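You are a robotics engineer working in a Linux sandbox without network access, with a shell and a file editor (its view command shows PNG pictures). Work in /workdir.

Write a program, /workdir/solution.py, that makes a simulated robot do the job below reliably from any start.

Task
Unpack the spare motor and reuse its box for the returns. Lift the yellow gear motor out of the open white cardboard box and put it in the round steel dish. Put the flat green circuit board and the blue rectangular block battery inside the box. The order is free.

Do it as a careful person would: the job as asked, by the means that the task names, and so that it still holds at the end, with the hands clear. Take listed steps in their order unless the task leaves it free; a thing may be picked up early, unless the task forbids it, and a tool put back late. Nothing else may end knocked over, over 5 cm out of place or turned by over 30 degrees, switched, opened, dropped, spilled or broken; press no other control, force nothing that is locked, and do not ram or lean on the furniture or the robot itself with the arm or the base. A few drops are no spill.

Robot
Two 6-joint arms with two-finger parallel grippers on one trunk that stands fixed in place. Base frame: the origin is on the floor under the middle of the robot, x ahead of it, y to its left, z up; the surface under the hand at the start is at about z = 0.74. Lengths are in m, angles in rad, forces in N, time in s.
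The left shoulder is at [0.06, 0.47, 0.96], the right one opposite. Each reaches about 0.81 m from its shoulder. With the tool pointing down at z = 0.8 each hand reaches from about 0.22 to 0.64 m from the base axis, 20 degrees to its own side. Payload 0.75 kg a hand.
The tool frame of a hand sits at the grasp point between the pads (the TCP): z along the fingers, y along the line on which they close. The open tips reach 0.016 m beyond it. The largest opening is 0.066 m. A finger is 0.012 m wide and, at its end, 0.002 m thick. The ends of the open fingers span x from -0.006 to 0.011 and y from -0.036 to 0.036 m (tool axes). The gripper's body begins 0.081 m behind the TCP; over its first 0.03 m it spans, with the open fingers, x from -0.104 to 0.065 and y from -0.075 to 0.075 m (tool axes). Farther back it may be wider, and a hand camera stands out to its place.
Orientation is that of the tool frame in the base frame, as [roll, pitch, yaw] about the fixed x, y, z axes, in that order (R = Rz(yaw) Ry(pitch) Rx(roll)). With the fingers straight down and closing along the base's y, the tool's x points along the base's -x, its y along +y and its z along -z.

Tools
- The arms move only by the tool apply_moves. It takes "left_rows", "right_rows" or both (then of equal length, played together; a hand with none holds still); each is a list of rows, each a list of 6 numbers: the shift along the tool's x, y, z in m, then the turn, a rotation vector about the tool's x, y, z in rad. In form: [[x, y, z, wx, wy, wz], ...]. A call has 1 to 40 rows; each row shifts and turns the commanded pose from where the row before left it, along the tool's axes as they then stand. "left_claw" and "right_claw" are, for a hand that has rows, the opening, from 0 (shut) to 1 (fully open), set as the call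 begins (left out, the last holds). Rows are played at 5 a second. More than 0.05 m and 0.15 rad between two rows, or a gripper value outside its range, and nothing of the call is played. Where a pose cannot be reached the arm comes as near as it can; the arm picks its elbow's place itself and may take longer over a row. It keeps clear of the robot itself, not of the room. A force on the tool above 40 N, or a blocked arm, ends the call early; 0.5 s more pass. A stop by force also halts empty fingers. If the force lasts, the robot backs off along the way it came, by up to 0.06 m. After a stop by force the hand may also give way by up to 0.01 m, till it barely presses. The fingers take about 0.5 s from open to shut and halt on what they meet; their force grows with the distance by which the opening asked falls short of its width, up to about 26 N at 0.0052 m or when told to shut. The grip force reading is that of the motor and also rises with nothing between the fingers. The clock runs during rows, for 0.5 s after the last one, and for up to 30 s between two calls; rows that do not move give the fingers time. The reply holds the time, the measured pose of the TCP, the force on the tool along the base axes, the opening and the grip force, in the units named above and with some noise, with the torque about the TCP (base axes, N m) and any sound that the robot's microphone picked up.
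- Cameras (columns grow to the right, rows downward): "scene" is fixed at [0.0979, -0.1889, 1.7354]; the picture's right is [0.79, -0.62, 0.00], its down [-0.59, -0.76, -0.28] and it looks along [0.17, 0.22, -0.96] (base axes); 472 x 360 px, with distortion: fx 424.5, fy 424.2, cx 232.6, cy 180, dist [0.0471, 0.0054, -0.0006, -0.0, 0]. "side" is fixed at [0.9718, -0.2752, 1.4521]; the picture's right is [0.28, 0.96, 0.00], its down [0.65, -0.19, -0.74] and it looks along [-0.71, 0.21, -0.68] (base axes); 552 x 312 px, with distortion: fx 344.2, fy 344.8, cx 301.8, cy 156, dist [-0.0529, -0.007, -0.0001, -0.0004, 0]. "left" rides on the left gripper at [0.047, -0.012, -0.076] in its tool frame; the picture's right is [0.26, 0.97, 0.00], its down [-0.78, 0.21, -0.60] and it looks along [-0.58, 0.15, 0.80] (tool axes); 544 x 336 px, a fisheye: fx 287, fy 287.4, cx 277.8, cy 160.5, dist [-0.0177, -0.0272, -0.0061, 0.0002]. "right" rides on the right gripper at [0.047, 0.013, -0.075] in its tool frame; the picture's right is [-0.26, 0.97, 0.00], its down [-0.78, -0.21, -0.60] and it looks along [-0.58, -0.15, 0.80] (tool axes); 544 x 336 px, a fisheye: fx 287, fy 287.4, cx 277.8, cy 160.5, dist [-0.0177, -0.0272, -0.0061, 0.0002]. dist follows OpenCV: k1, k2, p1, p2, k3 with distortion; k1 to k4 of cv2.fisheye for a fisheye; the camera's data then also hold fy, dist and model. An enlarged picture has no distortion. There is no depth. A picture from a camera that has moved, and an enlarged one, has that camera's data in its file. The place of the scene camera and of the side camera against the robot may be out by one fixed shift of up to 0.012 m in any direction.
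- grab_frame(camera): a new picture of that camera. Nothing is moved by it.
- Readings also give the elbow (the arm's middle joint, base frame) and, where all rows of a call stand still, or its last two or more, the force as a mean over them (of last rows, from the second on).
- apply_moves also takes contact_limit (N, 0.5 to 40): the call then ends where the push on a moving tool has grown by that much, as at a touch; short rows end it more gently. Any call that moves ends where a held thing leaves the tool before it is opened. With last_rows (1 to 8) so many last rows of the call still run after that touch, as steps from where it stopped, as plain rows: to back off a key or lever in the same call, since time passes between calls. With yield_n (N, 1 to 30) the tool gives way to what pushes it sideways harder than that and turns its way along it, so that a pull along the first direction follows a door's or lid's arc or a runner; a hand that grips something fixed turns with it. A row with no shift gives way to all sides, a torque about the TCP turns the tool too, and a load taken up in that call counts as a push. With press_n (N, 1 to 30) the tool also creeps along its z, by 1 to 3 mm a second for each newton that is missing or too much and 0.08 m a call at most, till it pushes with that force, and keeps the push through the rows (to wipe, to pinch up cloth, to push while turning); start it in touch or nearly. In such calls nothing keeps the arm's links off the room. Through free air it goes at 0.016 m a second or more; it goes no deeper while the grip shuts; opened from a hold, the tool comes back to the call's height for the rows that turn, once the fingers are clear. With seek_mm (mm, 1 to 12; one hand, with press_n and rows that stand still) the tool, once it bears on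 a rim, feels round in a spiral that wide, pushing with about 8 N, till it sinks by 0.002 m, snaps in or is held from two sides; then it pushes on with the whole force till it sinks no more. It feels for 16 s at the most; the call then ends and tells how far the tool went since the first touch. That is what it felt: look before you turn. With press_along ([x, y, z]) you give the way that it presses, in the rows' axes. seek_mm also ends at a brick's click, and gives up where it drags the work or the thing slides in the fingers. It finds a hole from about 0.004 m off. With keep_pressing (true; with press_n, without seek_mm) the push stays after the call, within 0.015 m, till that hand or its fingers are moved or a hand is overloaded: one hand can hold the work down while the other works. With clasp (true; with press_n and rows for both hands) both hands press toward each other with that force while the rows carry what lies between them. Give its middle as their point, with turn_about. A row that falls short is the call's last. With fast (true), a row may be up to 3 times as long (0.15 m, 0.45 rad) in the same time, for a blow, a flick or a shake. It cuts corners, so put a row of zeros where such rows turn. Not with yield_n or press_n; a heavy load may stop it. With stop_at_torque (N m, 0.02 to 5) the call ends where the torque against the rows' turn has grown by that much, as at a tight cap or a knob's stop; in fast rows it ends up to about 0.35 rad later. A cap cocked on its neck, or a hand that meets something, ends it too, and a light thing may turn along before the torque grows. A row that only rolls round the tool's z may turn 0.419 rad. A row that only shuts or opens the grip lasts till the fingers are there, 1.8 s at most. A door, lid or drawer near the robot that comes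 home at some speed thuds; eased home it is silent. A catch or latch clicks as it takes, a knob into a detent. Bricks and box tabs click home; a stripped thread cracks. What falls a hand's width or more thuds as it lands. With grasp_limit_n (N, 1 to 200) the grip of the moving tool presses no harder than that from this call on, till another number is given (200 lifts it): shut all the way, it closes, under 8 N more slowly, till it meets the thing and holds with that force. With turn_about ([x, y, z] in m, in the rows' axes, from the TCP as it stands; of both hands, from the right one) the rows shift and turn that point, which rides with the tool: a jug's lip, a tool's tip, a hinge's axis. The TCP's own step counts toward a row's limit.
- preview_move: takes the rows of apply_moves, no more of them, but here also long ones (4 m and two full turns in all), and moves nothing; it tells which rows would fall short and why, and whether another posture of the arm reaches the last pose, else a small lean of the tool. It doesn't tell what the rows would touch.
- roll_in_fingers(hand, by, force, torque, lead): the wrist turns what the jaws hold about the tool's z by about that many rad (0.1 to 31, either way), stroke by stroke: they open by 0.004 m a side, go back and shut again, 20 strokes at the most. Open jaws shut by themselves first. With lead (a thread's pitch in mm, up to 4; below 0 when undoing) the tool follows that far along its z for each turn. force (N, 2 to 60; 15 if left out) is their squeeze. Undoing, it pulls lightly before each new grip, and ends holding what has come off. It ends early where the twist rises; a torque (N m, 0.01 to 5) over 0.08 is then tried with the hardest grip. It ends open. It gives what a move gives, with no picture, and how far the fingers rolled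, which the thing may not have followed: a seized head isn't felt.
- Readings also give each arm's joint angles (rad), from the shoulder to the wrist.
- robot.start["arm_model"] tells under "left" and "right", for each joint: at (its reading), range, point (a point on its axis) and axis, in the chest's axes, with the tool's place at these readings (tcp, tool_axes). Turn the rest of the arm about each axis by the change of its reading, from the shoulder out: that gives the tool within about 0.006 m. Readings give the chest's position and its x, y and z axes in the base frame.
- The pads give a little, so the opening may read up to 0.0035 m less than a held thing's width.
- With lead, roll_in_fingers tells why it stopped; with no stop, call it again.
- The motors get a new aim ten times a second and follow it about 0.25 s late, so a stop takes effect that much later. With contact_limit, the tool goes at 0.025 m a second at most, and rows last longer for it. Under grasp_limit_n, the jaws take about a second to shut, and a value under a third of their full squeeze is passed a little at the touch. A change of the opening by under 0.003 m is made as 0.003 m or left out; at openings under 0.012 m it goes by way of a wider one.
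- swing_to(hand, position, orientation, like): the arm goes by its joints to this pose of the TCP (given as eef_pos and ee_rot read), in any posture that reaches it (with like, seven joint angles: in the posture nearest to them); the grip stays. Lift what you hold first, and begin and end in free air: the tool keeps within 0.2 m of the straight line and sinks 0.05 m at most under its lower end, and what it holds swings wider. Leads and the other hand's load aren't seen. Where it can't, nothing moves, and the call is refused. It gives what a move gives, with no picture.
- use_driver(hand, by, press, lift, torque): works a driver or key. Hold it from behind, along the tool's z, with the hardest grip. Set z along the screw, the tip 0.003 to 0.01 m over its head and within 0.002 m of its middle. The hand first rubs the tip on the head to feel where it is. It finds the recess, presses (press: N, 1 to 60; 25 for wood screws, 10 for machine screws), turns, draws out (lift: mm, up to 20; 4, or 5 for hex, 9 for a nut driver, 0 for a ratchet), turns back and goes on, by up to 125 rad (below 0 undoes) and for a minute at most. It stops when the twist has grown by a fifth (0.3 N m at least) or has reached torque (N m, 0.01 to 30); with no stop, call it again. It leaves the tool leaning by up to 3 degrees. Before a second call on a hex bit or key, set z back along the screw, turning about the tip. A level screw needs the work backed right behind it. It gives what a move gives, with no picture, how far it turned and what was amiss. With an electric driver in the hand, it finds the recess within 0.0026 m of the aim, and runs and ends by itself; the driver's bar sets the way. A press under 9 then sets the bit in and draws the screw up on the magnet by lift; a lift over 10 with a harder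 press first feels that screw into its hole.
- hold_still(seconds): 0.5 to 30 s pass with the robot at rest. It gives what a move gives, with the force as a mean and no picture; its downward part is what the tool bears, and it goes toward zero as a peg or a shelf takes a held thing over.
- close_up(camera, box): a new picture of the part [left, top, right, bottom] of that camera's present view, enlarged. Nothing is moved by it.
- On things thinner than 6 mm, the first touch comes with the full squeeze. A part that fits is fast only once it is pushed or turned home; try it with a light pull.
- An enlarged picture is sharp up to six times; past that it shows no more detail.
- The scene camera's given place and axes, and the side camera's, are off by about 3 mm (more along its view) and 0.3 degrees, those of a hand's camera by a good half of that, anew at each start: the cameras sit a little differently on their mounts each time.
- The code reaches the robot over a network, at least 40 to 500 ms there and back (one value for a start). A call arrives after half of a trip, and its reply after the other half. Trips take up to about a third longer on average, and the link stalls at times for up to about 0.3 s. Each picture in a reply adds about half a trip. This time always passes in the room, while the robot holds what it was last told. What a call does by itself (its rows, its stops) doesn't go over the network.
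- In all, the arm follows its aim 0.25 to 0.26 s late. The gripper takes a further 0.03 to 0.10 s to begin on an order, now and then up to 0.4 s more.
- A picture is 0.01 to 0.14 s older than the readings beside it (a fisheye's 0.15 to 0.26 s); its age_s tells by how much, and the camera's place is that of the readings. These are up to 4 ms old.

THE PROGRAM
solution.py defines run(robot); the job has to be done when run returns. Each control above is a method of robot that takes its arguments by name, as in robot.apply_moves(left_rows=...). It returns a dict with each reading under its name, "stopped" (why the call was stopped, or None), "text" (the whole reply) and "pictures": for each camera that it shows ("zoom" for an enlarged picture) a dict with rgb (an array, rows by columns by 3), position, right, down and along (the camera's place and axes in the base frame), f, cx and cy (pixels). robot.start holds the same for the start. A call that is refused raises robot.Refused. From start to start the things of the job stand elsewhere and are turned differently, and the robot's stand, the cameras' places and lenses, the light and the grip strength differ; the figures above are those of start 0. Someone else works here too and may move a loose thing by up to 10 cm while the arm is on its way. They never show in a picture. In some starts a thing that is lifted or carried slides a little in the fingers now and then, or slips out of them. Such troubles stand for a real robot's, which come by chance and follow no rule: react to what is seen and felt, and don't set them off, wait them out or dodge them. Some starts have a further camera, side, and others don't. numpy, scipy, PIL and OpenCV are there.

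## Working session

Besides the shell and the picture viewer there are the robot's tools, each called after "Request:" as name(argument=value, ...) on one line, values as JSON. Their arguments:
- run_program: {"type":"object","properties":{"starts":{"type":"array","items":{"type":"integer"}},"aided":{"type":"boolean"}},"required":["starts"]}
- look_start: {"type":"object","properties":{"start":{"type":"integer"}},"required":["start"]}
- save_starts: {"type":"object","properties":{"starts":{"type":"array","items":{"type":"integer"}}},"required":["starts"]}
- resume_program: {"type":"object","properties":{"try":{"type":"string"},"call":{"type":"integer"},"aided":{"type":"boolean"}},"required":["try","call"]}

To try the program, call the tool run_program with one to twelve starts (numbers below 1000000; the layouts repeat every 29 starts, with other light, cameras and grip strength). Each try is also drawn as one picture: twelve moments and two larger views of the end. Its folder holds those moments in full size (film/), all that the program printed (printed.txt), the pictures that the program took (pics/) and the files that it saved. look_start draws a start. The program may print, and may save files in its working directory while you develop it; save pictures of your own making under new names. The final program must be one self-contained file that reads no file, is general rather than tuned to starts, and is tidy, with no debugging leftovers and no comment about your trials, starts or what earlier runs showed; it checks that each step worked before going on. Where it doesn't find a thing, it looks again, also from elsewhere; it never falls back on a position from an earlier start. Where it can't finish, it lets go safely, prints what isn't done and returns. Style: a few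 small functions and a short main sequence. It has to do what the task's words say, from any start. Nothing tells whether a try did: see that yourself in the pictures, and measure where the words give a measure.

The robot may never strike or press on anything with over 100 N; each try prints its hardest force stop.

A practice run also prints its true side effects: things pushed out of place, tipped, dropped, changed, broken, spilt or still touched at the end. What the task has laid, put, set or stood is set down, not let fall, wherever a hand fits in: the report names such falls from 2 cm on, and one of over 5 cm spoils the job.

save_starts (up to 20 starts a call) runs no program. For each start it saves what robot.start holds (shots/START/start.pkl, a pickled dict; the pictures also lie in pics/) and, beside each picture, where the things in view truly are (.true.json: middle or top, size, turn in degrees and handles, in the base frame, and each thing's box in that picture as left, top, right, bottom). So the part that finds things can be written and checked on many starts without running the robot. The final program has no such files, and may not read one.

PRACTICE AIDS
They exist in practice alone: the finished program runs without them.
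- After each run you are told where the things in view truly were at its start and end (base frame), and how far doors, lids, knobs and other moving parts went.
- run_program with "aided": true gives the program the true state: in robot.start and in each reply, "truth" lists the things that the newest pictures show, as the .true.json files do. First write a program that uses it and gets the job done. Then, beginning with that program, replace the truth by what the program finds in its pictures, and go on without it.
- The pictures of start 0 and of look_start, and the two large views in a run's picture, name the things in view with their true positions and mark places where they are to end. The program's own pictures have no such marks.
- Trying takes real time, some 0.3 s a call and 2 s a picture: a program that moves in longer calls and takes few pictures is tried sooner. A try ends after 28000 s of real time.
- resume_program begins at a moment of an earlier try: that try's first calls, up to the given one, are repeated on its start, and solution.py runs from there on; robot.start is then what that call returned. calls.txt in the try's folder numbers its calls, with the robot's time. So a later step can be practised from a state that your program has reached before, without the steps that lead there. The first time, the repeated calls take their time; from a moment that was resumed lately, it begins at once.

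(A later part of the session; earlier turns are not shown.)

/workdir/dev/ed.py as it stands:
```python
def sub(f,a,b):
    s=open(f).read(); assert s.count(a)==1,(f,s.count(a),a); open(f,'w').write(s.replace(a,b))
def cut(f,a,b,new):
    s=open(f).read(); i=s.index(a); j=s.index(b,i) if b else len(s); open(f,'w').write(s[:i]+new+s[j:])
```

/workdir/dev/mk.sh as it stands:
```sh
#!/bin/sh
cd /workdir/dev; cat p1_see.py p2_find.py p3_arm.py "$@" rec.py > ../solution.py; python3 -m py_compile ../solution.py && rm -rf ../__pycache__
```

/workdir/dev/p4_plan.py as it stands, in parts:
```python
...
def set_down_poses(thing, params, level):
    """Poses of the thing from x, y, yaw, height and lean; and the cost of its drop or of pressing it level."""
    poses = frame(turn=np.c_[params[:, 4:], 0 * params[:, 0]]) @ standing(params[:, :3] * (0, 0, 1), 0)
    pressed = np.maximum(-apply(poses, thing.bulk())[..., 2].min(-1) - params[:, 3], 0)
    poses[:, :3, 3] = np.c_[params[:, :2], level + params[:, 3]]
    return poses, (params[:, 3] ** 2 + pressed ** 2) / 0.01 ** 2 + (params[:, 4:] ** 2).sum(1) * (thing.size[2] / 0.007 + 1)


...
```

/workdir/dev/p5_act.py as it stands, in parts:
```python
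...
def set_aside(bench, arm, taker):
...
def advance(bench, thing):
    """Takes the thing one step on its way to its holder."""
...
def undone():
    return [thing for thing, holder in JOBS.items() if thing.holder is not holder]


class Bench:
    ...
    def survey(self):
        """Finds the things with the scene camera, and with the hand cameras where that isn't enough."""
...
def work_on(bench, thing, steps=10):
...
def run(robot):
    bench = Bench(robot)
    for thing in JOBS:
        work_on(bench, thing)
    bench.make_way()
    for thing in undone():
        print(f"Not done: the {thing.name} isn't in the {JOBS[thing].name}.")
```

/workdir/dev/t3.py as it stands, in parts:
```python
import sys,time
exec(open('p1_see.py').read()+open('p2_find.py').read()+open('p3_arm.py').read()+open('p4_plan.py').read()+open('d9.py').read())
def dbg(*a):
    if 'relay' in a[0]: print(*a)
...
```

```bash
cd /workdir/dev; cat p5_act.py rec.py ev.py
```

```text
# ---------------------------------------------------------------- moving near things

CARRY = TABLE + BOX.size[2] + 0.025  # the level that fingers and loads stay above between places


def backed(arm, hand, height):
    """The hand drawn back along its fingers till the TCP is at this height."""
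    return arm.leaning(hand @ frame((0, 0, (height - hand[2, 3]) / hand[2, 2])))


def above(arm, hand, level, aside=(0, 0)):
    """The hand shifted aside, and drawn back till its fingers and their load clear the level."""
    hand = hand @ frame((*aside, 0))
    return backed(arm, hand, level + hand[2, 3] - apply(hand, np.concatenate(arm.solids()))[:, 2].min())


def heights(start, end, stride):
    return np.linspace(start, end, int(abs(end - start) / stride) + 2)[1:]


def rise(arm):
    """Straight up off whatever the hand touches, then back along the fingers."""
    top = above(arm, arm.pose, CARRY)[2, 3]
    if arm.pose[2, 3] < top - 0.012:
        clear = arm.leaning(nudged(arm.pose, np.r_[UP * 0.025, 0, 0, 0]))
        arm.take_up_slack()
        arm.move(clear, still=0)
        for height in heights(clear[2, 3], max(top, clear[2, 3]), 0.04):
            arm.step(backed(arm, clear, height), still=0)


def lower(arm, hand, early):
    """Along the fingers to the pose, in short steps; the way may end so much earlier."""
    arm.move(backed(arm, hand, arm.pose[2, 3] - 0.005), 0.004)
    for height in heights(arm.pose[2, 3], hand[2, 3] + 0.004, 0.014):
        arm.step(backed(arm, hand, height), still=1)
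        if arm.pose[2, 3] - height > 0.008:
            arm.step(backed(arm, hand, height), still=1)
        if arm.pose[2, 3] - height > 0.008:
            if arm.pose[2, 3] - hand[2, 3] > early:
                raise Trouble("something is in the hand's way")
            return
    arm.step(hand)


def check_holder(view, holder):
    """A rim that doesn't show counts as moved, unless a survey since has found it in the same place."""
    if not follow_rim(view, holder) and (holder.doubted is None or np.linalg.norm(holder.doubted - holder.pose[:3, 3]) > 0.005):
        holder.doubted = holder.pose[:3, 3]
        raise Trouble(f"the {holder.name} doesn't show where it was")


def close_in(bench, arm, thing, hand, plan):
    """Brings the empty hand just over the thing. After each look at it, plan gives the pose to go to."""
    bench.make_way(arm)
    level = high = CARRY + 0.025
    for _ in range(5):
        arm.move(above(arm, hand, level, (0.015, 0)), width=0.066)
        view = arm.look(bench.table)
        if thing.holder:
            check_holder(view, thing.holder)
        locate(view, thing, thing.pose[:3, 3])
        if thing.pose is None:
            raise Trouble(f"the {thing.name} doesn't show where it was")
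        before, hand = hand, plan(hand)
        if np.linalg.norm(twist_between(before, hand) / ([0.025] * 3 + [0.4] * 3)) > 1:
            rise(arm)
            level = high
        elif level == high:
            level = TABLE + (thing.holder or thing).bulk()[:, 2].max() + 0.028
        else:
            return hand
    raise Trouble(f"the {thing.name} doesn't stay in its place")


# ---------------------------------------------------------------- the steps of the job

HOPELESS = 40  # the cost of a pose that isn't worth trying
DETOUR = 6     # the cost of handling a thing once more


def pick(bench, arm, thing, grasp):
    def plan(hand):
        cost, grasp = best_grasp(bench, arm, thing, 0 if hand[:3, 1] @ thing.pose[:3, 1] > 0 else np.pi)
        dbg('  grasp', round(cost, 1), grasp[:3, 3])  #D
        if cost > HOPELESS:
            raise Trouble(f"the {thing.name} can't be grasped from here")
        return thing.pose @ grasp
    hand = close_in(bench, arm, thing, thing.pose @ grasp, plan)
    arm.grip(opening(thing, thing.holder))
    lower(arm, hand, 0.003)
    arm.grip(0)
    dbg('  gripped', thing.name, arm.width)  #D
    if not -0.006 < arm.width - thing.size[1] < 0.008:
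        arm.grip(opening(thing, thing.holder))
        raise Trouble(f"the fingers missed the {thing.name}")
    arm.load, arm.hold = thing, np.linalg.inv(hand) @ thing.pose
    thing.pose = thing.holder = None
    rise(arm)


def set_down(arm, hand, holder):
    lower(arm, hand, 0.025)
    thing, arm.load = arm.load, None
    arm.grip(opening(thing, holder))
    rise(arm)


def set_aside(bench, arm, taker):
    thing, hand = arm.load, best_relay(bench, arm, taker, arm.load)
    arm.move(above(arm, hand, CARRY))
    arm.move(above(arm, hand, TABLE + 0.04))
    arm.look(bench.table)
    set_down(arm, hand, None)
    thing.pose = hand @ arm.hold


def best_taker(bench, thing):
    """The arm that could best deliver the thing if it held it from straight above, after the cost of that."""
    hold = np.linalg.inv(grasps(thing, np.zeros(5)))
    return min(((best_delivery(bench, arm, thing, hold, JOBS[thing])[0], arm) for arm in bench.arms), key=lambda way: way[0])


def deliver(bench, arm):
    """Sets the arm's load down in its holder, or on the way where it can be taken better."""
    thing, holder = arm.load, JOBS[arm.load]
    least, taker = best_taker(bench, thing)
    cost, hand = best_delivery(bench, arm, thing, arm.hold, holder)
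    dbg('  deliver', thing.name, round(cost, 1), 'ideal', round(least, 1), taker.side, 'lean', round(np.degrees(np.arccos(-hand[2, 2]))), hand[:3, 3])  #D
    if cost > least + DETOUR:
        return set_aside(bench, arm, taker)
    arm.move(min((above(arm, holder.pose @ hand, CARRY, (0.03, side)) for side in (-0.06, 0.06)), key=arm.distance))
    check_holder(arm.look(bench.table), holder)
    hand = holder.pose @ hand
    arm.step(above(arm, hand, CARRY))
    set_down(arm, hand, holder)
    arm.move(above(arm, hand, CARRY + 0.025, (0.025, 0)), width=0.066)
    if not shows_inside(arm.look(bench.table), thing, holder):
        raise Trouble(f"the {thing.name} doesn't show in the {holder.name}")
    thing.holder = holder


def turn_board(bench, arm, angle):
    """Turns the board toward the angle where it lies, with both fingertips pressed on it."""
    sweep, width = np.clip(1.2 * angle, -0.7, 0.7), 0.044
    outward = heading(BOARD.pose[:3, 3] - arm.shoulder)
    tilts = np.arange(0, 0.8, 0.02)

    def plan(_):
        hands = frame(BOARD.pose[:3, 3]) @ tips_at(width, BOARD.legs + BOARD.size[2], 0, 0, outward - sweep / 2, tilts, 0)
        return hands[np.argmin(hand_cost(bench, arm, hands, BOARD, None) + (tilts / 0.45) ** 2)]
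    hand = close_in(bench, arm, BOARD, plan(None), plan)
    arm.grip(width)
    lower(arm, hand, 0.005)
    push = dict(press_n=8, press_along=(-arm.pose[2, :3]).tolist())
    arm.play([], 6, **push)
    pivot = arm.read_pose @ frame(PAD)
    pull = -0.012 * np.r_[np.cos(outward), np.sin(outward), 0]
    arm.play([nudged(pivot, np.r_[pull, UP * sweep] * part) @ frame(-PAD) for part in np.linspace(0.1, 1, 10)], **push)
    rise(arm)
    arm.move(above(arm, hand, CARRY, (0.015, 0)), width=0.066)
    locate(arm.look(bench.table), BOARD, BOARD.pose[:3, 3])


def ways_to_fetch(bench, thing):
    """Cost, arm and grasp of each way; and by what angle the thing would have to be turned first."""
    least = best_taker(bench, thing)[0]
    for arm in bench.arms:
        outward = heading(thing.pose[:3, 3] - arm.shoulder) - heading(thing.pose[:3, 0])
        for yaw, free in [(0, False), (np.pi, False)] + [(outward, True)] * (thing is BOARD and not thing.holder):
            cost, grasp = best_grasp(bench, arm, thing, yaw, *[1.5] * free)
            angle = wrap(heading(grasp[:3, 1]) - np.pi / 2, np.pi) * free
            if cost < HOPELESS:
                hold = np.linalg.inv(frame(turn=-UP * angle) @ grasp)
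                onward = min(best_delivery(bench, arm, thing, hold, JOBS[thing])[0], least + DETOUR)
                yield cost + onward + 4 * free, arm, grasp, angle


def advance(bench, thing):
    """Takes the thing one step on its way to its holder."""
    arm = next((arm for arm in bench.arms if arm.load is thing), None)
    for needed in [JOBS[thing]] + [thing] * (arm is None):
        if needed.pose is None:
            raise Trouble(f"the {needed.name} can't be found")
    if arm is None:
        ways = sorted(ways_to_fetch(bench, thing), key=lambda way: way[0])
        dbg('ways', thing.name, [(round(w[0], 1), w[1].side, round(np.degrees(w[3]))) for w in ways])  #D
        if not ways:
            raise Trouble(f"the {thing.name} can't be reached")
        _, arm, grasp, angle = ways[0]
        if abs(angle) > 0.1:
            return turn_board(bench, arm, angle)
        pick(bench, arm, thing, grasp)
    deliver(bench, arm)


# ---------------------------------------------------------------- the whole job

TOUR = ((0.30, 0.30, 0.95, 0.7), (0.33, 0.14, 0.93, -2.0), (0.40, 0.17, 0.93, -0.6))  # x, y, z, yaw of the left hand


def undone():
    return [thing for thing, holder in JOBS.items() if thing.holder is not holder]


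class Bench:
    """The arms, and maps of the wood's grain and of the clutter."""

    def __init__(self, robot):
        self.robot, self.arms = robot, [Arm(robot, side) for side in ("left", "right")]
        self.table = self.clutter = None

    def make_way(self, worker=None):
        """Takes the other arms off to their sides."""
        for arm in self.arms:
            x, y, z = (0.24, 0.65, 0.905) if arm.load else (0.25, 1.0, 1.08)
            place = hand_pose((x, y * arm.shoulder[1], z), 0)
            if arm is not worker and arm.miss(place) > 0.05:
                if not arm.load and arm.width < 0.035:
                    arm.grip(0.04)
                rise(arm)
                arm.step(place, width=None if arm.load else 0.066)

    def lookouts(self, arm):
        """Poses from which the hand camera sees over the bench and into the holders."""
        side = np.sign(arm.shoulder[1])
        for x, y, z, yaw in TOUR:
            yield hand_pose((x, y * side, z), yaw * side)
        for holder in (BOX, DISH):
            if holder.pose is not None:
                outward = holder.pose[:3, 3] - arm.shoulder
                if np.hypot(*outward[:2]) < 0.65:
                    yield above(arm, hand_pose(holder.pose[:3, 3], heading(outward)), CARRY + 0.04, (0.035, 0))

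    def survey(self):
        """Finds the things with the scene camera, and with the hand cameras where that isn't enough."""
        self.make_way()
        scene = scene_view(self.robot)
        self.table = grain(scene)[0]
        wanted = [BOX, DISH] + [thing for thing in undone() if all(arm.load is not thing for arm in self.arms)]
        missing = search(scene, wanted)
        for arm in self.arms:
            for pose in self.lookouts(arm):
                if not arm.load and (missing or arm.looks < 3):
                    self.make_way(arm)
                    arm.step(pose)
                    missing = search(arm.look(self.table), missing)
        self.clutter = clutter_map(scene)


def search(view, things):
    """Locates the things in the view, and returns those that don't show."""
    for thing in things:
        locate(view, thing)
        holder = JOBS.get(thing)
        if thing.pose is None and holder and holder.pose is not None and shows_inside(view, thing, holder):
            thing.holder = holder
    return [thing for thing in things if thing.pose is None and thing.holder is None]


def work_on(bench, thing, steps=10):
    for _ in range(steps):
        try:
            if bench.clutter is None:
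                bench.survey()
            if thing in undone():
                advance(bench, thing)
        except Trouble as trouble:
            print(f"Looking again: {trouble}.")
            dbg("TROUBLE", len(_LOG) - 1, trouble)  #D
            bench.clutter = None


def run(robot):
    bench = Bench(robot)
    for thing in JOBS:
        work_on(bench, thing)
    bench.make_way()
    for thing in undone():
        print(f"Not done: the {thing.name} isn't in the {JOBS[thing].name}.")


# ---- development recorder
import pickle as _pk, time as _tm
np.set_printoptions(precision=4, suppress=True, linewidth=170)
_LOG = []; _F = None
def dbg(*a):
    a = [str(x).replace('np.float64', '').replace('np.', '') for x in a]
    global _F
    _F = _F or open('dbg.txt', 'w'); print(*a, file=_F); _F.flush()
class _Rec:
    def __init__(s, r): s.r = r; s.start = r.start; s.Refused = r.Refused; _LOG.append(('start', {}, r.start))
    def __getattr__(s, n):
        def f(**k):
            out = getattr(s.r, n)(**k); _LOG.append((n, k, out))
            odd = [l for l in out['text'].split('\n') if n == 'apply_moves' and not l.startswith(('left_', 'right_', 't:', 'chest', 'left joints', 'right joints'))]
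            if odd or out['stopped']: dbg('  call', len(_LOG) - 1, out['stopped'], odd)
            return out
        return f
_NAMES = {'box': 'spares box', 'dish': 'steel parts dish', 'circuit board': 'blinker kit board', 'motor': 'gear motor', 'battery': 'block battery'}
def _truth(name):
    tr = _LOG[-1][2].get('truth') or []
    if isinstance(tr, dict): tr = tr.get('things', [])
    return next((t for t in tr if t['name'] == _NAMES[name]), None)
def compare(thing):
    t = next((x for n, k, o in _LOG[:-10:-1] for x in (o.get('truth') or []) if x['name'] == _NAMES[thing.name]), None)
    if t and thing.pose is not None:
        dbg('      err', thing.name, ((thing.pose[:2, 3] - t['centre'][:2]) * 1e3).round(1), round(np.degrees(wrap(heading(thing.pose[:3, 0]) - np.radians(t['yaw']), np.pi / 2))), 'true', t['centre'], t['yaw'], t['tilt'])
_run = run
def run(robot):
    t = _tm.time()
    try: _run(_Rec(robot))
    finally:
        dbg('real time', round(_tm.time() - t), 'calls', len(_LOG)); _pk.dump(_LOG, open('log.pkl', 'wb'))
"""events of aided runs: slides in the fingers, things moved by others"""
import sys,pickle,glob,numpy as np
from scipy.spatial.transform import Rotation as R
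N={'gear motor':'motor','blinker kit board':'board','block battery':'batt','spares box':'box','steel parts dish':'dish'}
for d in sorted(glob.glob('../runs/'+sys.argv[1]+'*')):
    L=pickle.load(open(d+'/log.pkl','rb')); print(d.split('/')[-1],len(L)); last={}; held=None; line=''
    for i,(n,k,o) in enumerate(L):
        tr={N[t['name']]:t for t in o.get('truth',[]) if t['name'] in N}
        if 't' not in o: continue
        side='left' if 'left_rows' in k else 'right'
        p=np.array(o[side+'_eef_pos']); Rm=R.from_euler('xyz',o[side+'_ee_rot']).as_matrix(); w=o[side+'_grip_width']; f=o[side+'_finger_force']
        now=min((m for m in('motor','board','batt') if m in tr and (f>8 or m==held and k.get(side+'_claw') is None) and w>.008 and np.linalg.norm(tr[m]['centre']-p)<.05),key=lambda m:np.linalg.norm(tr[m]['centre']-p),default=None)
        if now:
            rel=Rm.T@(np.array(tr[now]['centre'])-p)*1e3
            if now!=held: line='  hold %s@%d w%.1f f%.0f rel%s:'%(now,i,w*1e3,f,rel.round(0)); r0=rel; t0=o['t']
            elif np.linalg.norm((rel-r0)*(.5,.5,1))>1.8: line+=' %d:%s t%s'%(i,rel.round(0),tr[now].get('tilt')); r0=rel
        elif held: print(line,'end %d %.0fs'%(i,o['t']-t0),'SLIP' if w<.008 or o['stopped'] else '')
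        for m,t in tr.items():
            if m in last and m not in(now,held):
                dd=np.linalg.norm(np.array(t['centre'])-last[m][0]['centre']); dy=(t.get('yaw',0)-last[m][0].get('yaw',0)+180)%360-180
                if dd>.004 or abs(dy)>6: print('  moved',m,'calls',last[m][1],i,'by %.0fmm %.0fdeg'%(dd*1e3,dy),'to',t['centre'],t.get('tilt'),'hand %.0f>%.0fmm'%(last[m][2]*1e3,np.linalg.norm(p-last[m][0]['centre'])*1e3))
            last[m]=(t,i,np.linalg.norm(p-t['centre']))
        held=now
    print('  END',{m:(t[0]['centre'],t[0].get('tilt')) for m,t in last.items()})
```

```bash
cd /workdir/dev; cat ed.py; python3 - <<'E'
from ed import *
sub('p4_plan.py',"""    return poses, (params[:, 3] ** 2 + pressed ** 2) / 0.01 ** 2 + (params[:, 4:] ** 2).sum(1) * (thing.size[2] / 0.007 + 1)
""","""    lean = np.linalg.norm(params[:, 4:], axis=1)
    return poses, (params[:, 3] ** 2 + pressed ** 2) / 0.01 ** 2 + lean ** 2 * (thing.size[2] / 0.007 + 1) + (lean / 0.42) ** 4
""")
cut('p5_act.py',"def work_on(","def run(robot):",'''def work_on(bench, thing, steps=10):
    """Advances the thing till it is in its holder; after any trouble, the bench is surveyed anew."""
    for step in range(steps):
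        try:
            if bench.clutter is None:
                bench.survey()
            if thing in undone() and step < steps - 2:
                advance(bench, thing)
            for arm in bench.arms:
                if arm.load and step >= steps - 2:
                    set_aside(bench, arm, arm)
        except (Trouble, bench.robot.Refused) as trouble:
            print(f"Looking again: {trouble}.")
            dbg("TROUBLE", len(_LOG) - 1, trouble)  #D
            bench.clutter = None


''')
E
tail -32 p5_act.py; ./mk.sh p4_plan.py p5_act.py; python3 t3.py 10 12 13 2>&1 | tail -30
```

```text
def sub(f,a,b):
    s=open(f).read(); assert s.count(a)==1,(f,s.count(a),a); open(f,'w').write(s.replace(a,b))
def cut(f,a,b,new):
    s=open(f).read(); i=s.index(a); j=s.index(b,i) if b else len(s); open(f,'w').write(s[:i]+new+s[j:])
    for thing in things:
        locate(view, thing)
        holder = JOBS.get(thing)
        if thing.pose is None and holder and holder.pose is not None and shows_inside(view, thing, holder):
            thing.holder = holder
    return [thing for thing in things if thing.pose is None and thing.holder is None]


def work_on(bench, thing, steps=10):
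    """Advances the thing till it is in its holder; after any trouble, the bench is surveyed anew."""
    for step in range(steps):
        try:
            if bench.clutter is None:
                bench.survey()
            if thing in undone() and step < steps - 2:
                advance(bench, thing)
            for arm in bench.arms:
                if arm.load and step >= steps - 2:
                    set_aside(bench, arm, arm)
        except (Trouble, bench.robot.Refused) as trouble:
            print(f"Looking again: {trouble}.")
            dbg("TROUBLE", len(_LOG) - 1, trouble)  #D
            bench.clutter = None


def run(robot):
    bench = Bench(robot)
    for thing in JOBS:
        work_on(bench, thing)
    bench.make_way()
    for thing in undone():
        print(f"Not done: the {thing.name} isn't in the {JOBS[thing].name}.")
10 motor l st0.564 tilt 7 c0.2 al-0 -> 0.0 st0.396 tilt 7 | r st0.569 tilt 6 c0.5 al1 -> 6.9 st0.577 tilt37
10 board l st0.615 tilt42 c83.6 al4 [turn 52 c8.8 st0.577 tilt41] -> 7.0 st0.537 tilt14 | r st0.542 tilt29 c5.5 al-11 [turn 28 c1.9 st0.564 tilt30] -> 1.7 st0.567 tilt 9
10 ttery l st0.598 tilt65 c53.0 al15 -> 10.5 st0.496 tilt31 | r st0.442 tilt 1 c0.2 al-2 -> 0.3 st0.559 tilt 8
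12 motor l st0.588 tilt25 c50.2 al-3 -> 0.0 st0.501 tilt25 | r st0.526 tilt 0 c0.0 al2 -> 60.1 st0.588 tilt51
12 board r st0.577 tilt29 c8.4 al4 [turn 79 c0.6 st0.559 tilt14] -> 2.3 st0.502 tilt 9
12 ttery l st0.577 tilt44 c8.7 al9 -> 7.5 st0.577 tilt28 | r st0.292 tilt 1 c0.2 al2 -> 0.0 st0.534 tilt 1
Traceback (most recent call last):
  File "/workdir/dev/t3.py", line 11, in <module>
    V,sh,tr=views(s); R=B(); R.start=load(s)[0]; b=B(); b.arms=[Arm(R,h) for h in('left','right')]
            ~~~~~^^^
  File "<string>", line 762, in views
FileNotFoundError: [Errno 2] No such file or directory: 'c9/13.pkl'
```

Request:
run_program(starts=[0,2,4,12], aided=true)

```text
start 0: the program ran to its end; ended at 228 s after 143 calls; force stops 0; side effects: none; picture: runs/013_start0/film.png
truly, at the start (base frame, m): gear motor middle [0.383, -0.118, 0.766], turned 173.0 degrees; parts dish top [0.278, 0.113, 0.754], turned -13.0 degrees; blinker kit board middle [0.621, -0.073, 0.746], turned -120.0 degrees; spares box middle [0.385, -0.12, 0.788], turned 173.0 degrees; block battery middle [0.303, -0.242, 0.764], turned 82.0 degrees; steel parts dish middle [0.278, 0.113, 0.761], turned -13.0 degrees; foam pad middle [0.385, -0.12, 0.748], turned 173.0 degrees; red probe middle [0.478, -0.215, 0.745], turned -90.0 degrees; black probe middle [0.52, -0.215, 0.745], turned -90.0 degrees; green rechargeable cell middle [0.496, -0.1, 0.748], turned -90.0 degrees; soldering iron middle [0.506, 0.136, 0.78], turned -90.0 degrees; orange rechargeable cell middle [0.511, -0.1, 0.748], turned -90.0 degrees; black test lead plug middle [0.56, -0.38, 0.779], turned -90.0 degrees; red test lead middle [0.49, -0.394, 0.746]; blue rechargeable cell middle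 [0.526, -0.1, 0.748], turned -90.0 degrees; black test lead middle [0.552, -0.328, 0.746]
truly, at the end (base frame, m): gear motor middle [0.274, 0.116, 0.766], turned -121.0 degrees; parts dish top [0.278, 0.113, 0.754], turned -13.0 degrees; blinker kit board middle [0.386, -0.122, 0.753], turned -87.0 degrees; spares box middle [0.382, -0.12, 0.788], turned 172.0 degrees; block battery middle [0.352, -0.115, 0.761], turned 83.0 degrees; spares box lid middle [0.33, -0.5, 0.744], turned -90.0 degrees; microfibre cloth middle [0.339, 0.658, 0.761], its own corners [[0.384, 0.761, 0.743], [0.42, 0.645, 0.743], [0.289, 0.528, 0.743], [0.339, 0.717, 0.804]], 28% lying open; nail brush middle [0.5, 0.52, 0.757], turned -80.0 degrees; supply lead plug middle [0.513, 0.369, 0.768], turned -90.0 degrees; red test lead middle [0.49, -0.394, 0.746]; LED lamp board middle [0.505, 0.35, 0.749], turned -90.0 degrees; red test lead plug middle [0.56, -0.41, 0.779], turned -90.0 degrees; black test lead plug middle [0.56, -0.38, 0.779], turned -90.0 degrees
truly, parts that move: voltage dial turns from 0 (shut) to 270 (open) degrees: 0 at the start, 0 to 0 on the way, 0 at the end; heat dial turns from 0 (shut) to 270 (open) degrees: 0 at the start, 0 to 0 on the way, 0 at the end; motor axle turns from 0 (shut) to 360 (open) degrees: -0 at the start, -0 to -0 on the way, -0 at the end

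start 2: the program ran to its end; ended at 319 s after 166 calls; force stops 0; side effects: none; picture: runs/013_start2/film.png
truly, at the start (base frame, m): gear motor middle [0.358, -0.091, 0.766], turned 38.0 degrees; parts dish top [0.302, 0.16, 0.754], turned 164.0 degrees; blinker kit board middle [0.506, 0.026, 0.746], turned -163.0 degrees; spares box middle [0.355, -0.091, 0.788], turned 38.0 degrees; block battery middle [0.335, -0.269, 0.764], turned 24.0 degrees; foam pad middle [0.355, -0.091, 0.748], turned 38.0 degrees; red probe middle [0.478, -0.165, 0.745], turned -90.0 degrees; black probe middle [0.52, -0.165, 0.745], turned -90.0 degrees; steel parts dish middle [0.302, 0.16, 0.761], turned 164.0 degrees; red test lead middle [0.49, -0.344, 0.746]; black test lead plug middle [0.56, -0.33, 0.779], turned -90.0 degrees; black test lead middle [0.552, -0.278, 0.746]; green rechargeable cell middle [0.496, -0.05, 0.748], turned -90.0 degrees; red test lead plug middle [0.56, -0.36, 0.779], turned -90.0 degrees; orange rechargeable cell middle [0.511, -0.05, 0.748], turned -90.0 degrees; blue rechargeable cell middle [0.526, -0.05, 0.748], turned -90.0 degrees
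truly, at the end (base frame, m): gear motor middle [0.292, 0.161, 0.766], turned -117.0 degrees; parts dish top [0.302, 0.16, 0.754], turned 164.0 degrees; blinker kit board middle [0.35, -0.094, 0.753], turned -54.0 degrees; spares box middle [0.355, -0.092, 0.788], turned 37.0 degrees; block battery middle [0.378, -0.073, 0.76], turned 128.0 degrees; spares box lid middle [0.33, -0.45, 0.744], turned -90.0 degrees; microfibre cloth middle [0.339, 0.708, 0.761], its own corners [[0.384, 0.811, 0.743], [0.42, 0.695, 0.743], [0.289, 0.578, 0.743], [0.339, 0.767, 0.804]], 28% lying open; supply lead plug middle [0.513, 0.419, 0.768], turned -90.0 degrees; nail brush middle [0.5, 0.57, 0.757], turned -80.0 degrees; LED lamp board middle [0.505, 0.4, 0.749], turned -90.0 degrees; red test lead middle [0.49, -0.344, 0.746]; red test lead plug middle [0.56, -0.36, 0.779], turned -90.0 degrees
truly, parts that move: voltage dial turns from 0 (shut) to 270 (open) degrees: 0 at the start, 0 to 0 on the way, 0 at the end; meter dial turns from 0 (shut) to 270 (open) degrees: 0 at the start, 0 to 0 on the way, 0 at the end; motor axle turns from 0 (shut) to 360 (open) degrees: -0 at the start, -0 to -0 on the way, -0 at the end
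Looking again: something is in the hand's way.
Looking again: the battery doesn't show where it was.

start 4: the program ran to its end; ended at 223 s after 147 calls; force stops 0; side effects: none; picture: runs/013_start4/film.png
truly, at the start (base frame, m): gear motor middle [0.27, -0.114, 0.766], turned -16.0 degrees; parts dish top [0.272, 0.09, 0.754], turned -129.0 degrees; blinker kit board middle [0.52, -0.035, 0.746], turned -90.0 degrees; spares box middle [0.268, -0.111, 0.788], turned -16.0 degrees; block battery middle [0.343, -0.247, 0.764], turned -23.0 degrees; steel parts dish middle [0.272, 0.09, 0.761], turned -129.0 degrees; soldering iron middle [0.456, 0.136, 0.78], turned -90.0 degrees; motor axle middle [0.276, -0.136, 0.763], turned to -0.0 degrees (shut 0.0, open 360.0); iron stand middle [0.455, 0.122, 0.763], turned -90.0 degrees; red probe middle [0.428, -0.215, 0.745], turned -90.0 degrees; green rechargeable cell middle [0.446, -0.1, 0.748], turned -90.0 degrees; foam pad middle [0.268, -0.111, 0.748], turned -16.0 degrees; orange rechargeable cell middle [0.461, -0.1, 0.748], turned -90.0 degrees; black probe middle [0.47, -0.215, 0.745], turned -90.0 degrees; blue rechargeable cell middle [0.476, -0.1, 0.748], turned -90.0 degrees; cell tray middle [0.47, -0.1, 0.744], turned -90.0 degrees
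truly, at the end (base frame, m): gear motor middle [0.286, 0.084, 0.766], turned 46.0 degrees; parts dish top [0.272, 0.09, 0.754], turned -129.0 degrees; blinker kit board middle [0.269, -0.111, 0.756], turned -104.0 degrees; spares box middle [0.268, -0.11, 0.788], turned -17.0 degrees; block battery middle [0.276, -0.116, 0.785], turned 73.0 degrees; spares box lid middle [0.28, -0.5, 0.744], turned -90.0 degrees; microfibre cloth middle [0.289, 0.658, 0.761], its own corners [[0.334, 0.761, 0.743], [0.37, 0.645, 0.743], [0.239, 0.528, 0.743], [0.289, 0.717, 0.804]], 28% lying open; nail brush middle [0.45, 0.52, 0.757], turned -80.0 degrees; supply lead plug middle [0.463, 0.369, 0.768], turned -90.0 degrees; red test lead middle [0.44, -0.394, 0.746]; red test lead plug middle [0.51, -0.41, 0.779], turned -90.0 degrees; LED lamp board middle [0.455, 0.35, 0.749], turned -90.0 degrees; black test lead plug middle [0.51, -0.38, 0.779], turned -90.0 degrees; cross screwdriver middle [0.525, 0.5, 0.755], turned -86.0 degrees; meter dial middle [0.56, -0.395, 0.778], turned to 0.0 degrees (shut 0.0, open 270.0); black test lead middle [0.502, -0.328, 0.746]
truly, parts that move: motor axle turns from 0 (shut) to 360 (open) degrees: -0 at the start, -0 to -0 on the way, -0 at the end; meter dial turns from 0 (shut) to 270 (open) degrees: 0 at the start, 0 to 0 on the way, 0 at the end; voltage dial turns from 0 (shut) to 270 (open) degrees: 0 at the start, 0 to 0 on the way, 0 at the end; supply power key slides from 0 (shut) to 2 (open) mm: -0 at the start, -0 to -0 on the way, -0 at the end; heat dial turns from 0 (shut) to 270 (open) degrees: 0 at the start, 0 to 0 on the way, 0 at the end; station power key slides from 0 (shut) to 2 (open) mm: -0 at the start, -0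 to -0 on the way, -0 at the end; fan power key slides from 0 (shut) to 2 (open) mm: -0 at the start, -0 to -0 on the way, -0 at the end

start 12: the program ran to its end; ended at 596 s after 418 calls; force stops 0; side effects: none; picture: runs/013_start12/film.png
truly, at the start (base frame, m): gear motor middle [0.416, -0.079, 0.766], turned 107.0 degrees; parts dish top [0.544, 0.141, 0.754], turned 98.0 degrees; blinker kit board middle [0.636, -0.281, 0.746], turned 118.0 degrees; spares box middle [0.414, -0.082, 0.788], turned 107.0 degrees; block battery middle [0.218, -0.228, 0.764], turned 128.0 degrees; red probe middle [0.398, -0.278, 0.745], turned -135.0 degrees; black probe middle [0.428, -0.308, 0.745], turned -135.0 degrees; black test lead plug middle [0.34, -0.453, 0.779], turned -135.0 degrees; green rechargeable cell middle [0.492, -0.209, 0.748], turned -135.0 degrees; orange rechargeable cell middle [0.502, -0.22, 0.748], turned -135.0 degrees; black test lead middle [0.37, -0.41, 0.746]; blue rechargeable cell middle [0.513, -0.23, 0.748], turned -135.0 degrees; foam pad middle [0.414, -0.082, 0.748], turned 107.0 degrees; red test lead middle [0.28, -0.413, 0.746]; red test lead plug middle [0.318, -0.474, 0.779], turned -135.0 degrees; cell tray middle [0.509, -0.226, 0.744], turned -135.0 degrees
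truly, at the end (base frame, m): gear motor middle [0.292, -0.055, 0.752], turned 134.0 degrees; parts dish top [0.544, 0.141, 0.754], turned 98.0 degrees; blinker kit board middle [0.415, -0.08, 0.753], turned -162.0 degrees; spares box middle [0.414, -0.079, 0.788], turned 108.0 degrees; block battery middle [0.218, -0.228, 0.764], turned 128.0 degrees; red test lead plug middle [0.318, -0.474, 0.779], turned -135.0 degrees; black test lead plug middle [0.34, -0.453, 0.779], turned -135.0 degrees; meter dial middle [0.364, -0.499, 0.778], turned to 0.0 degrees (shut 0.0, open 270.0); red test lead middle [0.28, -0.413, 0.746]; multimeter middle [0.371, -0.506, 0.758], turned -135.0 degrees; new carbon filter middle [0.271, -0.599, 0.745], turned -135.0 degrees; black test lead middle [0.37, -0.41, 0.746]; push switch middle [0.14, -0.647, 0.774], turned -46.0 degrees; push switch middle [0.15, -0.661, 0.775], turned -123.0 degrees; push switch middle [0.127, -0.661, 0.779], turned 135.0 degrees; push switch middle [0.138, -0.661, 0.774], turned -54.0 degrees
truly, parts that move: meter dial turns from 0 (shut) to 270 (open) degrees: 0 at the start, 0 to 0 on the way, 0 at the end; front case latch turns from 0 (shut) to 178 (open) degrees: 178 at the start, 178 to 178 on the way, 178 at the end; kitchen scale tare button slides from 0 (shut) to 2 (open) mm: -0 at the start, -0 to -0 on the way, -0 at the end; switch plunger slides from 0 (shut) to 2 (open) mm: -0 at the start, -0 to -0 on the way, -0 at the end; motor axle turns from 0 (shut) to 360 (open) degrees: -0 at the start, -0 to -0 on the way, -0 at the end; fan power key slides from 0 (shut) to 2 (open) mm: -0 at the start, -0 to -0 on the way, -0 at the end
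Looking again: the box doesn't show where it was.
Looking again: the motor doesn't show where it was.
Looking again: the motor doesn't show where it was.
Looking again: the motor doesn't show where it was.
Looking again: the motor doesn't show where it was.
Looking again: the motor doesn't show where it was.
Looking again: the motor doesn't show where it was.
Looking again: the circuit board doesn't show where it was.
Looking again: something is in the hand's way.
Looking again: something is in the hand's way.
Looking again: something is in the hand's way.
Looking again: something is in the hand's way.
Looking again: something is in the hand's way.
Looking again: something is in the hand's way.
Looking again: something is in the hand's way.
Looking again: something is in the hand's way.
Not done: the motor isn't in the dish.
Not done: the battery isn't in the box.
```

```bash
cd /workdir/dev; python3 ev.py 013; grep -v "^      [0-9]" ../runs/013_start12/dbg.txt | cut -c1-190 | head -120
```

```text
013_start0 144
  hold motor@38 w27.0 f26 rel[-2. -0. 11.]: 44:[-4.  2. 14.] t17 end 58 29s 
  hold board@76 w49.0 f26 rel[ 2.  1. 15.]: end 98 31s 
  hold batt@117 w16.6 f26 rel[1. 0. 5.]: end 136 26s 
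  moved batt calls 138 139 by 34mm 1deg to [0.352, -0.115, 0.761] 127 hand 33>66mm
  END {'motor': ([0.274, 0.116, 0.766], 0), 'board': ([0.386, -0.122, 0.753], 3), 'box': ([0.382, -0.12, 0.788], 0), 'batt': ([0.352, -0.115, 0.761], 127), 'dish': ([0.278, 0.113, 0.761], 0)}
013_start12 419
  hold motor@57 w26.9 f34 rel[ 1. -3.  6.]: end 72 20s 
  moved board calls 157 159 by 92mm 0deg to [0.6, -0.196, 0.746] 0 hand 170>53mm
  moved board calls 184 185 by 4mm 1deg to [0.607, -0.193, 0.746] 0 hand 23>23mm
  moved board calls 185 186 by 1mm 30deg to [0.608, -0.192, 0.746] 0 hand 23>20mm
  hold board@205 w49.0 f33 rel[ 5. -6. 16.]: 211:[ 7. -1. 11.] t19 end 225 25s 
  END {'motor': ([0.292, -0.055, 0.752], 0), 'board': ([0.415, -0.08, 0.753], 0), 'box': ([0.414, -0.079, 0.788], 0), 'batt': ([0.218, -0.228, 0.764], 0), 'dish': ([0.544, 0.141, 0.761], 0)}
013_start2 167
  hold motor@37 w21.3 f33 rel[12. -3.  9.]: 46:[15. -2. 10.] t25 end 58 37s 
  hold board@77 w48.9 f33 rel[-1.  2. 14.]: 81:[ 0.  2. 16.] t3 83:[ 0. -1. 17.] t29 89:[-0. -0. 20.] t42 97:[ 2. -0. 22.] t38 109:[-1.  0. 20.] t25 end 111 62s 
  hold batt@140 w16.4 f32 rel[0. 1. 6.]: end 159 33s 
  moved batt calls 161 162 by 32mm 2deg to [0.378, -0.073, 0.76] 119 hand 29>63mm
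  END {'motor': ([0.292, 0.161, 0.766], 0), 'board': ([0.35, -0.094, 0.753], 4), 'box': ([0.355, -0.092, 0.788], 0), 'batt': ([0.378, -0.073, 0.76], 119), 'dish': ([0.302, 0.16, 0.761], 0)}
013_start4 148
  hold motor@42 w21.2 f30 rel[18. -3.  7.]: 54:[19. -2. 10.] t14 end 61 26s 
  hold board@79 w49.0 f30 rel[ 5.  0. 13.]: end 99 27s 
  hold batt@120 w16.5 f30 rel[ 1. -1.  4.]: 126:[ 3. -1.  9.] t2 end 140 28s 
  moved board calls 139 140 by 4mm 0deg to [0.269, -0.111, 0.756] 8 hand 39>39mm
  END {'motor': ([0.286, 0.084, 0.766], 0), 'board': ([0.269, -0.111, 0.756], 8), 'box': ([0.268, -0.11, 0.788], 0), 'batt': ([0.276, -0.116, 0.785], 12), 'dish': ([0.272, 0.09, 0.761], 0)}
   locate box [((0.65), [0.418, -0.076], None), ((0.28), [0.369, -0.497], None), ((0.2), [0.535, -0.464], None)]
      err box [3.7 6.1] 0 true [0.414, -0.082, 0.788] 107.0 0
   locate dish [((0.67), [0.55, 0.151], None), ((0.29), [0.499, -0.635], None), ((0.21), [0.751, -0.323], None)]
   locate motor [((0.76), [0.428, -0.072], 'box'), ((0.31), [0.725, -0.104], None)]
      err motor [-4.2  2.4] -2 true [0.416, -0.079, 0.766] 107.0 0
   locate circuit board [((0.93), [0.642, -0.278], None), ((0.34), [0.69, -0.176], None)]
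      err circuit board [6.3 3.4] -1 true [0.636, -0.281, 0.746] 118.0 0
   locate battery [((0.86), [0.219, -0.223], None), ((0.56), [0.217, -0.223], None), ((0.45), [0.219, -0.225], None)]
      err battery [1.2 5.2] 0 true [0.218, -0.228, 0.764] 128.0 0
   look 14 left False [0. 0. 0. 0. 0. 0.]
   look 16 left True [ 4.8 13.8 -1.8  1.6 -0.8  1.6]
   look 18 left True [ 2.3 -1.7  1.7  0.2 -0.1 -0. ]
   look 20 left True [ 1.1 -2.3 -2.5  0.   0.1 -0.1]
   look 23 right True [-0.7  8.5  3.1  3.2  2.2 -3.1]
   look 25 right True [ 1.9 -0.5  0.3  0.1  0.   0. ]
   look 27 right True [ 0.6 -0.1 -0.4 -0.1  0.1  0. ]
ways motor [((6.2), 'right', 0), ((6.9), 'right', 0)]
   look 29 right True [ 0.6  0.3 -0.7  0.   0.   0. ]
   rim box 0.27 [ 0.3  0.4 -1.7]
      err box [3.7 6.1] 0 true [0.414, -0.082, 0.788] 107.0 0
TROUBLE 29 the box doesn't show where it was
   locate box [((0.65), [0.418, -0.076], None), ((0.29), [0.369, -0.497], None), ((0.18), [0.562, -0.465], None)]
      err box [3.7 6.1] 0 true [0.414, -0.082, 0.788] 107.0 0
   locate dish [((0.67), [0.552, 0.154], None), ((0.3), [0.499, -0.634], None), ((0.23), [0.769, -0.326], None)]
   locate motor [((0.76), [0.428, -0.072], 'box'), ((0.31), [0.725, -0.104], None)]
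      err motor [-4.4  2.3] -2 true [0.416, -0.079, 0.766] 107.0 0
   locate circuit board [((0.93), [0.642, -0.278], None), ((0.34), [0.694, -0.177], None)]
      err circuit board [6.3 3.5] -1 true [0.636, -0.281, 0.746] 118.0 0
   locate battery [((0.86), [0.219, -0.223], None), ((0.57), [0.22, -0.226], None), ((0.44), [0.219, -0.225], None)]
      err battery [1.2 5.3] 0 true [0.218, -0.228, 0.764] 128.0 0
ways motor [((6.2), 'right', 0), ((6.9), 'right', 0)]
   look 42 right True [ 0.  -0.1 -0.3 -0.  -0.   0. ]
   rim box 0.29 [ 0.2  0.1 -2.1]
      err box [3.7 6.1] 0 true [0.414, -0.082, 0.788] 107.0 0
   locate motor [((0.81), [0.433, -0.071], 'box')]
      err motor [0.3 3.1] 0 true [0.416, -0.079, 0.766] 107.0 0
  grasp 0.0 [ 0.002 -0.     0.021]
   look 44 right True [ 0.4 -0.2  0.  -0.  -0.  -0. ]
   rim box 0.26 [ 0.3  0.8 -1.5]
      err box [3.7 6.1] 0 true [0.414, -0.082, 0.788] 107.0 0
   locate motor [((0.89), [0.433, -0.071], 'box')]
      err motor [1.2 3. ] 0 true [0.416, -0.079, 0.766] 107.0 0
  grasp 0.0 [0.002 0.    0.021]
  gripped motor 0.0269
  deliver motor 57.5 ideal 0.2 left lean 53 [-0.0115  0.0525  0.051 ]
  relay 3.9 [ 0.292 -0.051  0.789  0.     0.019  0.016]
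   look 66 right True [-0.8 -0.1 -0.2 -0.1  0.1  0. ]
ways motor [((0.7), 'left', 0), ((1.2), 'left', 0), ((6.2), 'right', 0), ((7.9), 'right', 0)]
   look 80 left True [-4.1  0.3 -1.2  0.  -0.1  0. ]
   locate motor [((0.42), [0.305, -0.042], None)]
TROUBLE 80 the motor doesn't show where it was
   locate box [((0.64), [0.418, -0.076], None), ((0.25), [0.388, -0.478], None), ((0.22), [0.535, -0.464], None)]
      err box [3.7 6.1] 0 true [0.414, -0.082, 0.788] 107.0 0
   locate dish [((0.67), [0.552, 0.154], None), ((0.3), [0.5, -0.635], None), ((0.24), [0.769, -0.326], None)]
   locate motor [((0.82), [0.302, -0.043], None), ((0.31), [0.725, -0.104], None)]
      err motor [-1.6 -0.4] 1 true [0.292, -0.055, 0.752] 134.0 0
   locate circuit board [((0.93), [0.642, -0.278], None), ((0.35), [0.692, -0.175], None)]
      err circuit board [6.3 3.5] -1 true [0.636, -0.281, 0.746] 118.0 0
   locate battery [((0.86), [0.219, -0.223], None), ((0.56), [0.218, -0.224], None), ((0.45), [0.219, -0.225], None)]
      err battery [1.2 5.3] 0 true [0.218, -0.228, 0.764] 128.0 0
ways motor [((0.6), 'left', 0), ((1.1), 'left', 0), ((6.2), 'right', 0), ((7.5), 'right', 0)]
   look 93 left True [ 0.2  0.2 -0.5  0.1  0.1  0.1]
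   locate motor [((0.33), [0.305, -0.042], None)]
TROUBLE 93 the motor doesn't show where it was
   locate box [((0.64), [0.418, -0.076], None), ((0.27), [0.358, -0.486], None), ((0.2), [0.548, -0.451], None)]
      err box [3.7 6.1] 0 true [0.414, -0.082, 0.788] 107.0 0
   locate dish [((0.67), [0.552, 0.154], None), ((0.3), [0.498, -0.636], None), ((0.2), [0.75, -0.323], None)]
   locate motor [((0.82), [0.302, -0.043], None), ((0.31), [0.725, -0.104], None)]
      err motor [-1.6 -0.4] 1 true [0.292, -0.055, 0.752] 134.0 0
   locate circuit board [((0.93), [0.642, -0.278], None), ((0.34), [0.694, -0.177], None)]
      err circuit board [6.3 3.5] -1 true [0.636, -0.281, 0.746] 118.0 0
   locate battery [((0.86), [0.219, -0.223], None), ((0.57), [0.217, -0.222], None), ((0.44), [0.223, -0.228], None)]
      err battery [1.1 5.3] 0 true [0.218, -0.228, 0.764] 128.0 0
ways motor [((0.6), 'left', 0), ((1.1), 'left', 0), ((6.2), 'right', 0), ((7.4), 'right', 0)]
   look 106 left True [-0.5 -0.1  0.6 -0.1 -0.  -0.1]
   locate motor [((0.3), [0.305, -0.042], None)]
TROUBLE 106 the motor doesn't show where it was
   locate box [((0.64), [0.418, -0.076], None), ((0.28), [0.369, -0.497], None), ((0.2), [0.548, -0.451], None)]
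      err box [3.7 6.1] 0 true [0.414, -0.082, 0.788] 107.0 0
   locate dish [((0.67), [0.55, 0.15], None), ((0.28), [0.499, -0.635], None), ((0.23), [0.766, -0.326], None)]
   locate motor [((0.82), [0.302, -0.043], None), ((0.31), [0.725, -0.104], None)]
      err motor [-1.6 -0.4] 0 true [0.292, -0.055, 0.752] 134.0 0
   locate circuit board [((0.93), [0.642, -0.278], None), ((0.35), [0.692, -0.175], None)]
      err circuit board [6.4 3.5] -1 true [0.636, -0.281, 0.746] 118.0 0
   locate battery [((0.86), [0.219, -0.223], None), ((0.57), [0.22, -0.226], None), ((0.44), [0.22, -0.225], None)]
      err battery [1.1 5.3] 0 true [0.218, -0.228, 0.764] 128.0 0
ways motor [((0.6), 'left', 0), ((1.2), 'left', 0), ((6.2), 'right', 0), ((7.4), 'right', 0)]
   look 119 left True [ 0.2 -0.3 -0.3  0.1  0.1  0. ]
   locate motor [((0.3), [0.305, -0.042], None)]
TROUBLE 119 the motor doesn't show where it was
   locate box [((0.64), [0.418, -0.076], None), ((0.25), [0.388, -0.478], None), ((0.21), [0.535, -0.464], None)]
      err box [3.7 6.1] 0 true [0.414, -0.082, 0.788] 107.0 0
   locate dish [((0.67), [0.552, 0.154], None), ((0.21), [0.751, -0.323], None), ((0.2), [0.487, -0.592], None)]
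   locate motor [((0.82), [0.302, -0.043], None), ((0.31), [0.725, -0.104], None)]
      err motor [-1.6 -0.4] 1 true [0.292, -0.055, 0.752] 134.0 0
   locate circuit board [((0.93), [0.642, -0.278], None), ((0.33), [0.687, -0.175], None)]
      err circuit board [6.3 3.5] -1 true [0.636, -0.281, 0.746] 118.0 0
   locate battery [((0.86), [0.219, -0.223], None), ((0.57), [0.217, -0.222], None), ((0.45), [0.217, -0.224], None)]
      err battery [1.1 5.2] 0 true [0.218, -0.228, 0.764] 128.0 0
ways motor [((0.6), 'left', 0), ((1.1), 'left', 0), ((6.2), 'right', 0), ((7.5), 'right', 0)]
   look 132 left True [0.2 0.  0.  0.  0.  0. ]
   locate motor [((0.3), [0.307, -0.04], None)]
TROUBLE 132 the motor doesn't show where it was
   locate box [((0.64), [0.418, -0.076], None), ((0.25), [0.388, -0.478], None), ((0.2), [0.535, -0.464], None)]
      err box [3.7 6.1] 0 true [0.414, -0.082, 0.788] 107.0 0
   locate dish [((0.67), [0.552, 0.154], None), ((0.3), [0.5, -0.635], None), ((0.24), [0.769, -0.326], None)]
   locate motor [((0.82), [0.302, -0.043], None), ((0.31), [0.725, -0.104], None)]
      err motor [-1.7 -0.3] 0 true [0.292, -0.055, 0.752] 134.0 0
   locate circuit board [((0.93), [0.642, -0.278], None), ((0.34), [0.69, -0.176], None)]
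      err circuit board [6.3 3.5] -1 true [0.636, -0.281, 0.746] 118.0 0
   locate battery [((0.86), [0.219, -0.223], None), ((0.56), [0.217, -0.222], None), ((0.45), [0.217, -0.224], None)]
      err battery [1.1 5.2] 0 true [0.218, -0.228, 0.764] 128.0 0
ways motor [((0.6), 'left', 0), ((1.1), 'left', 0), ((6.2), 'right', 0), ((7.4), 'right', 0)]
   look 145 left True [-0.1  0.1 -0.1 -0.   0.  -0.1]
   locate motor [((0.31), [0.305, -0.042], None)]
TROUBLE 145 the motor doesn't show where it was
   locate box [((0.64), [0.418, -0.076], None), ((0.25), [0.388, -0.478], None), ((0.18), [0.547, -0.465], None)]
      err box [3.7 6.1] 0 true [0.414, -0.082, 0.788] 107.0 0
   locate dish [((0.67), [0.552, 0.154], None), ((0.24), [0.769, -0.326], None), ((0.22), [0.482, -0.617], None)]
   locate motor [((0.82), [0.302, -0.043], None), ((0.31), [0.725, -0.104], None)]
```

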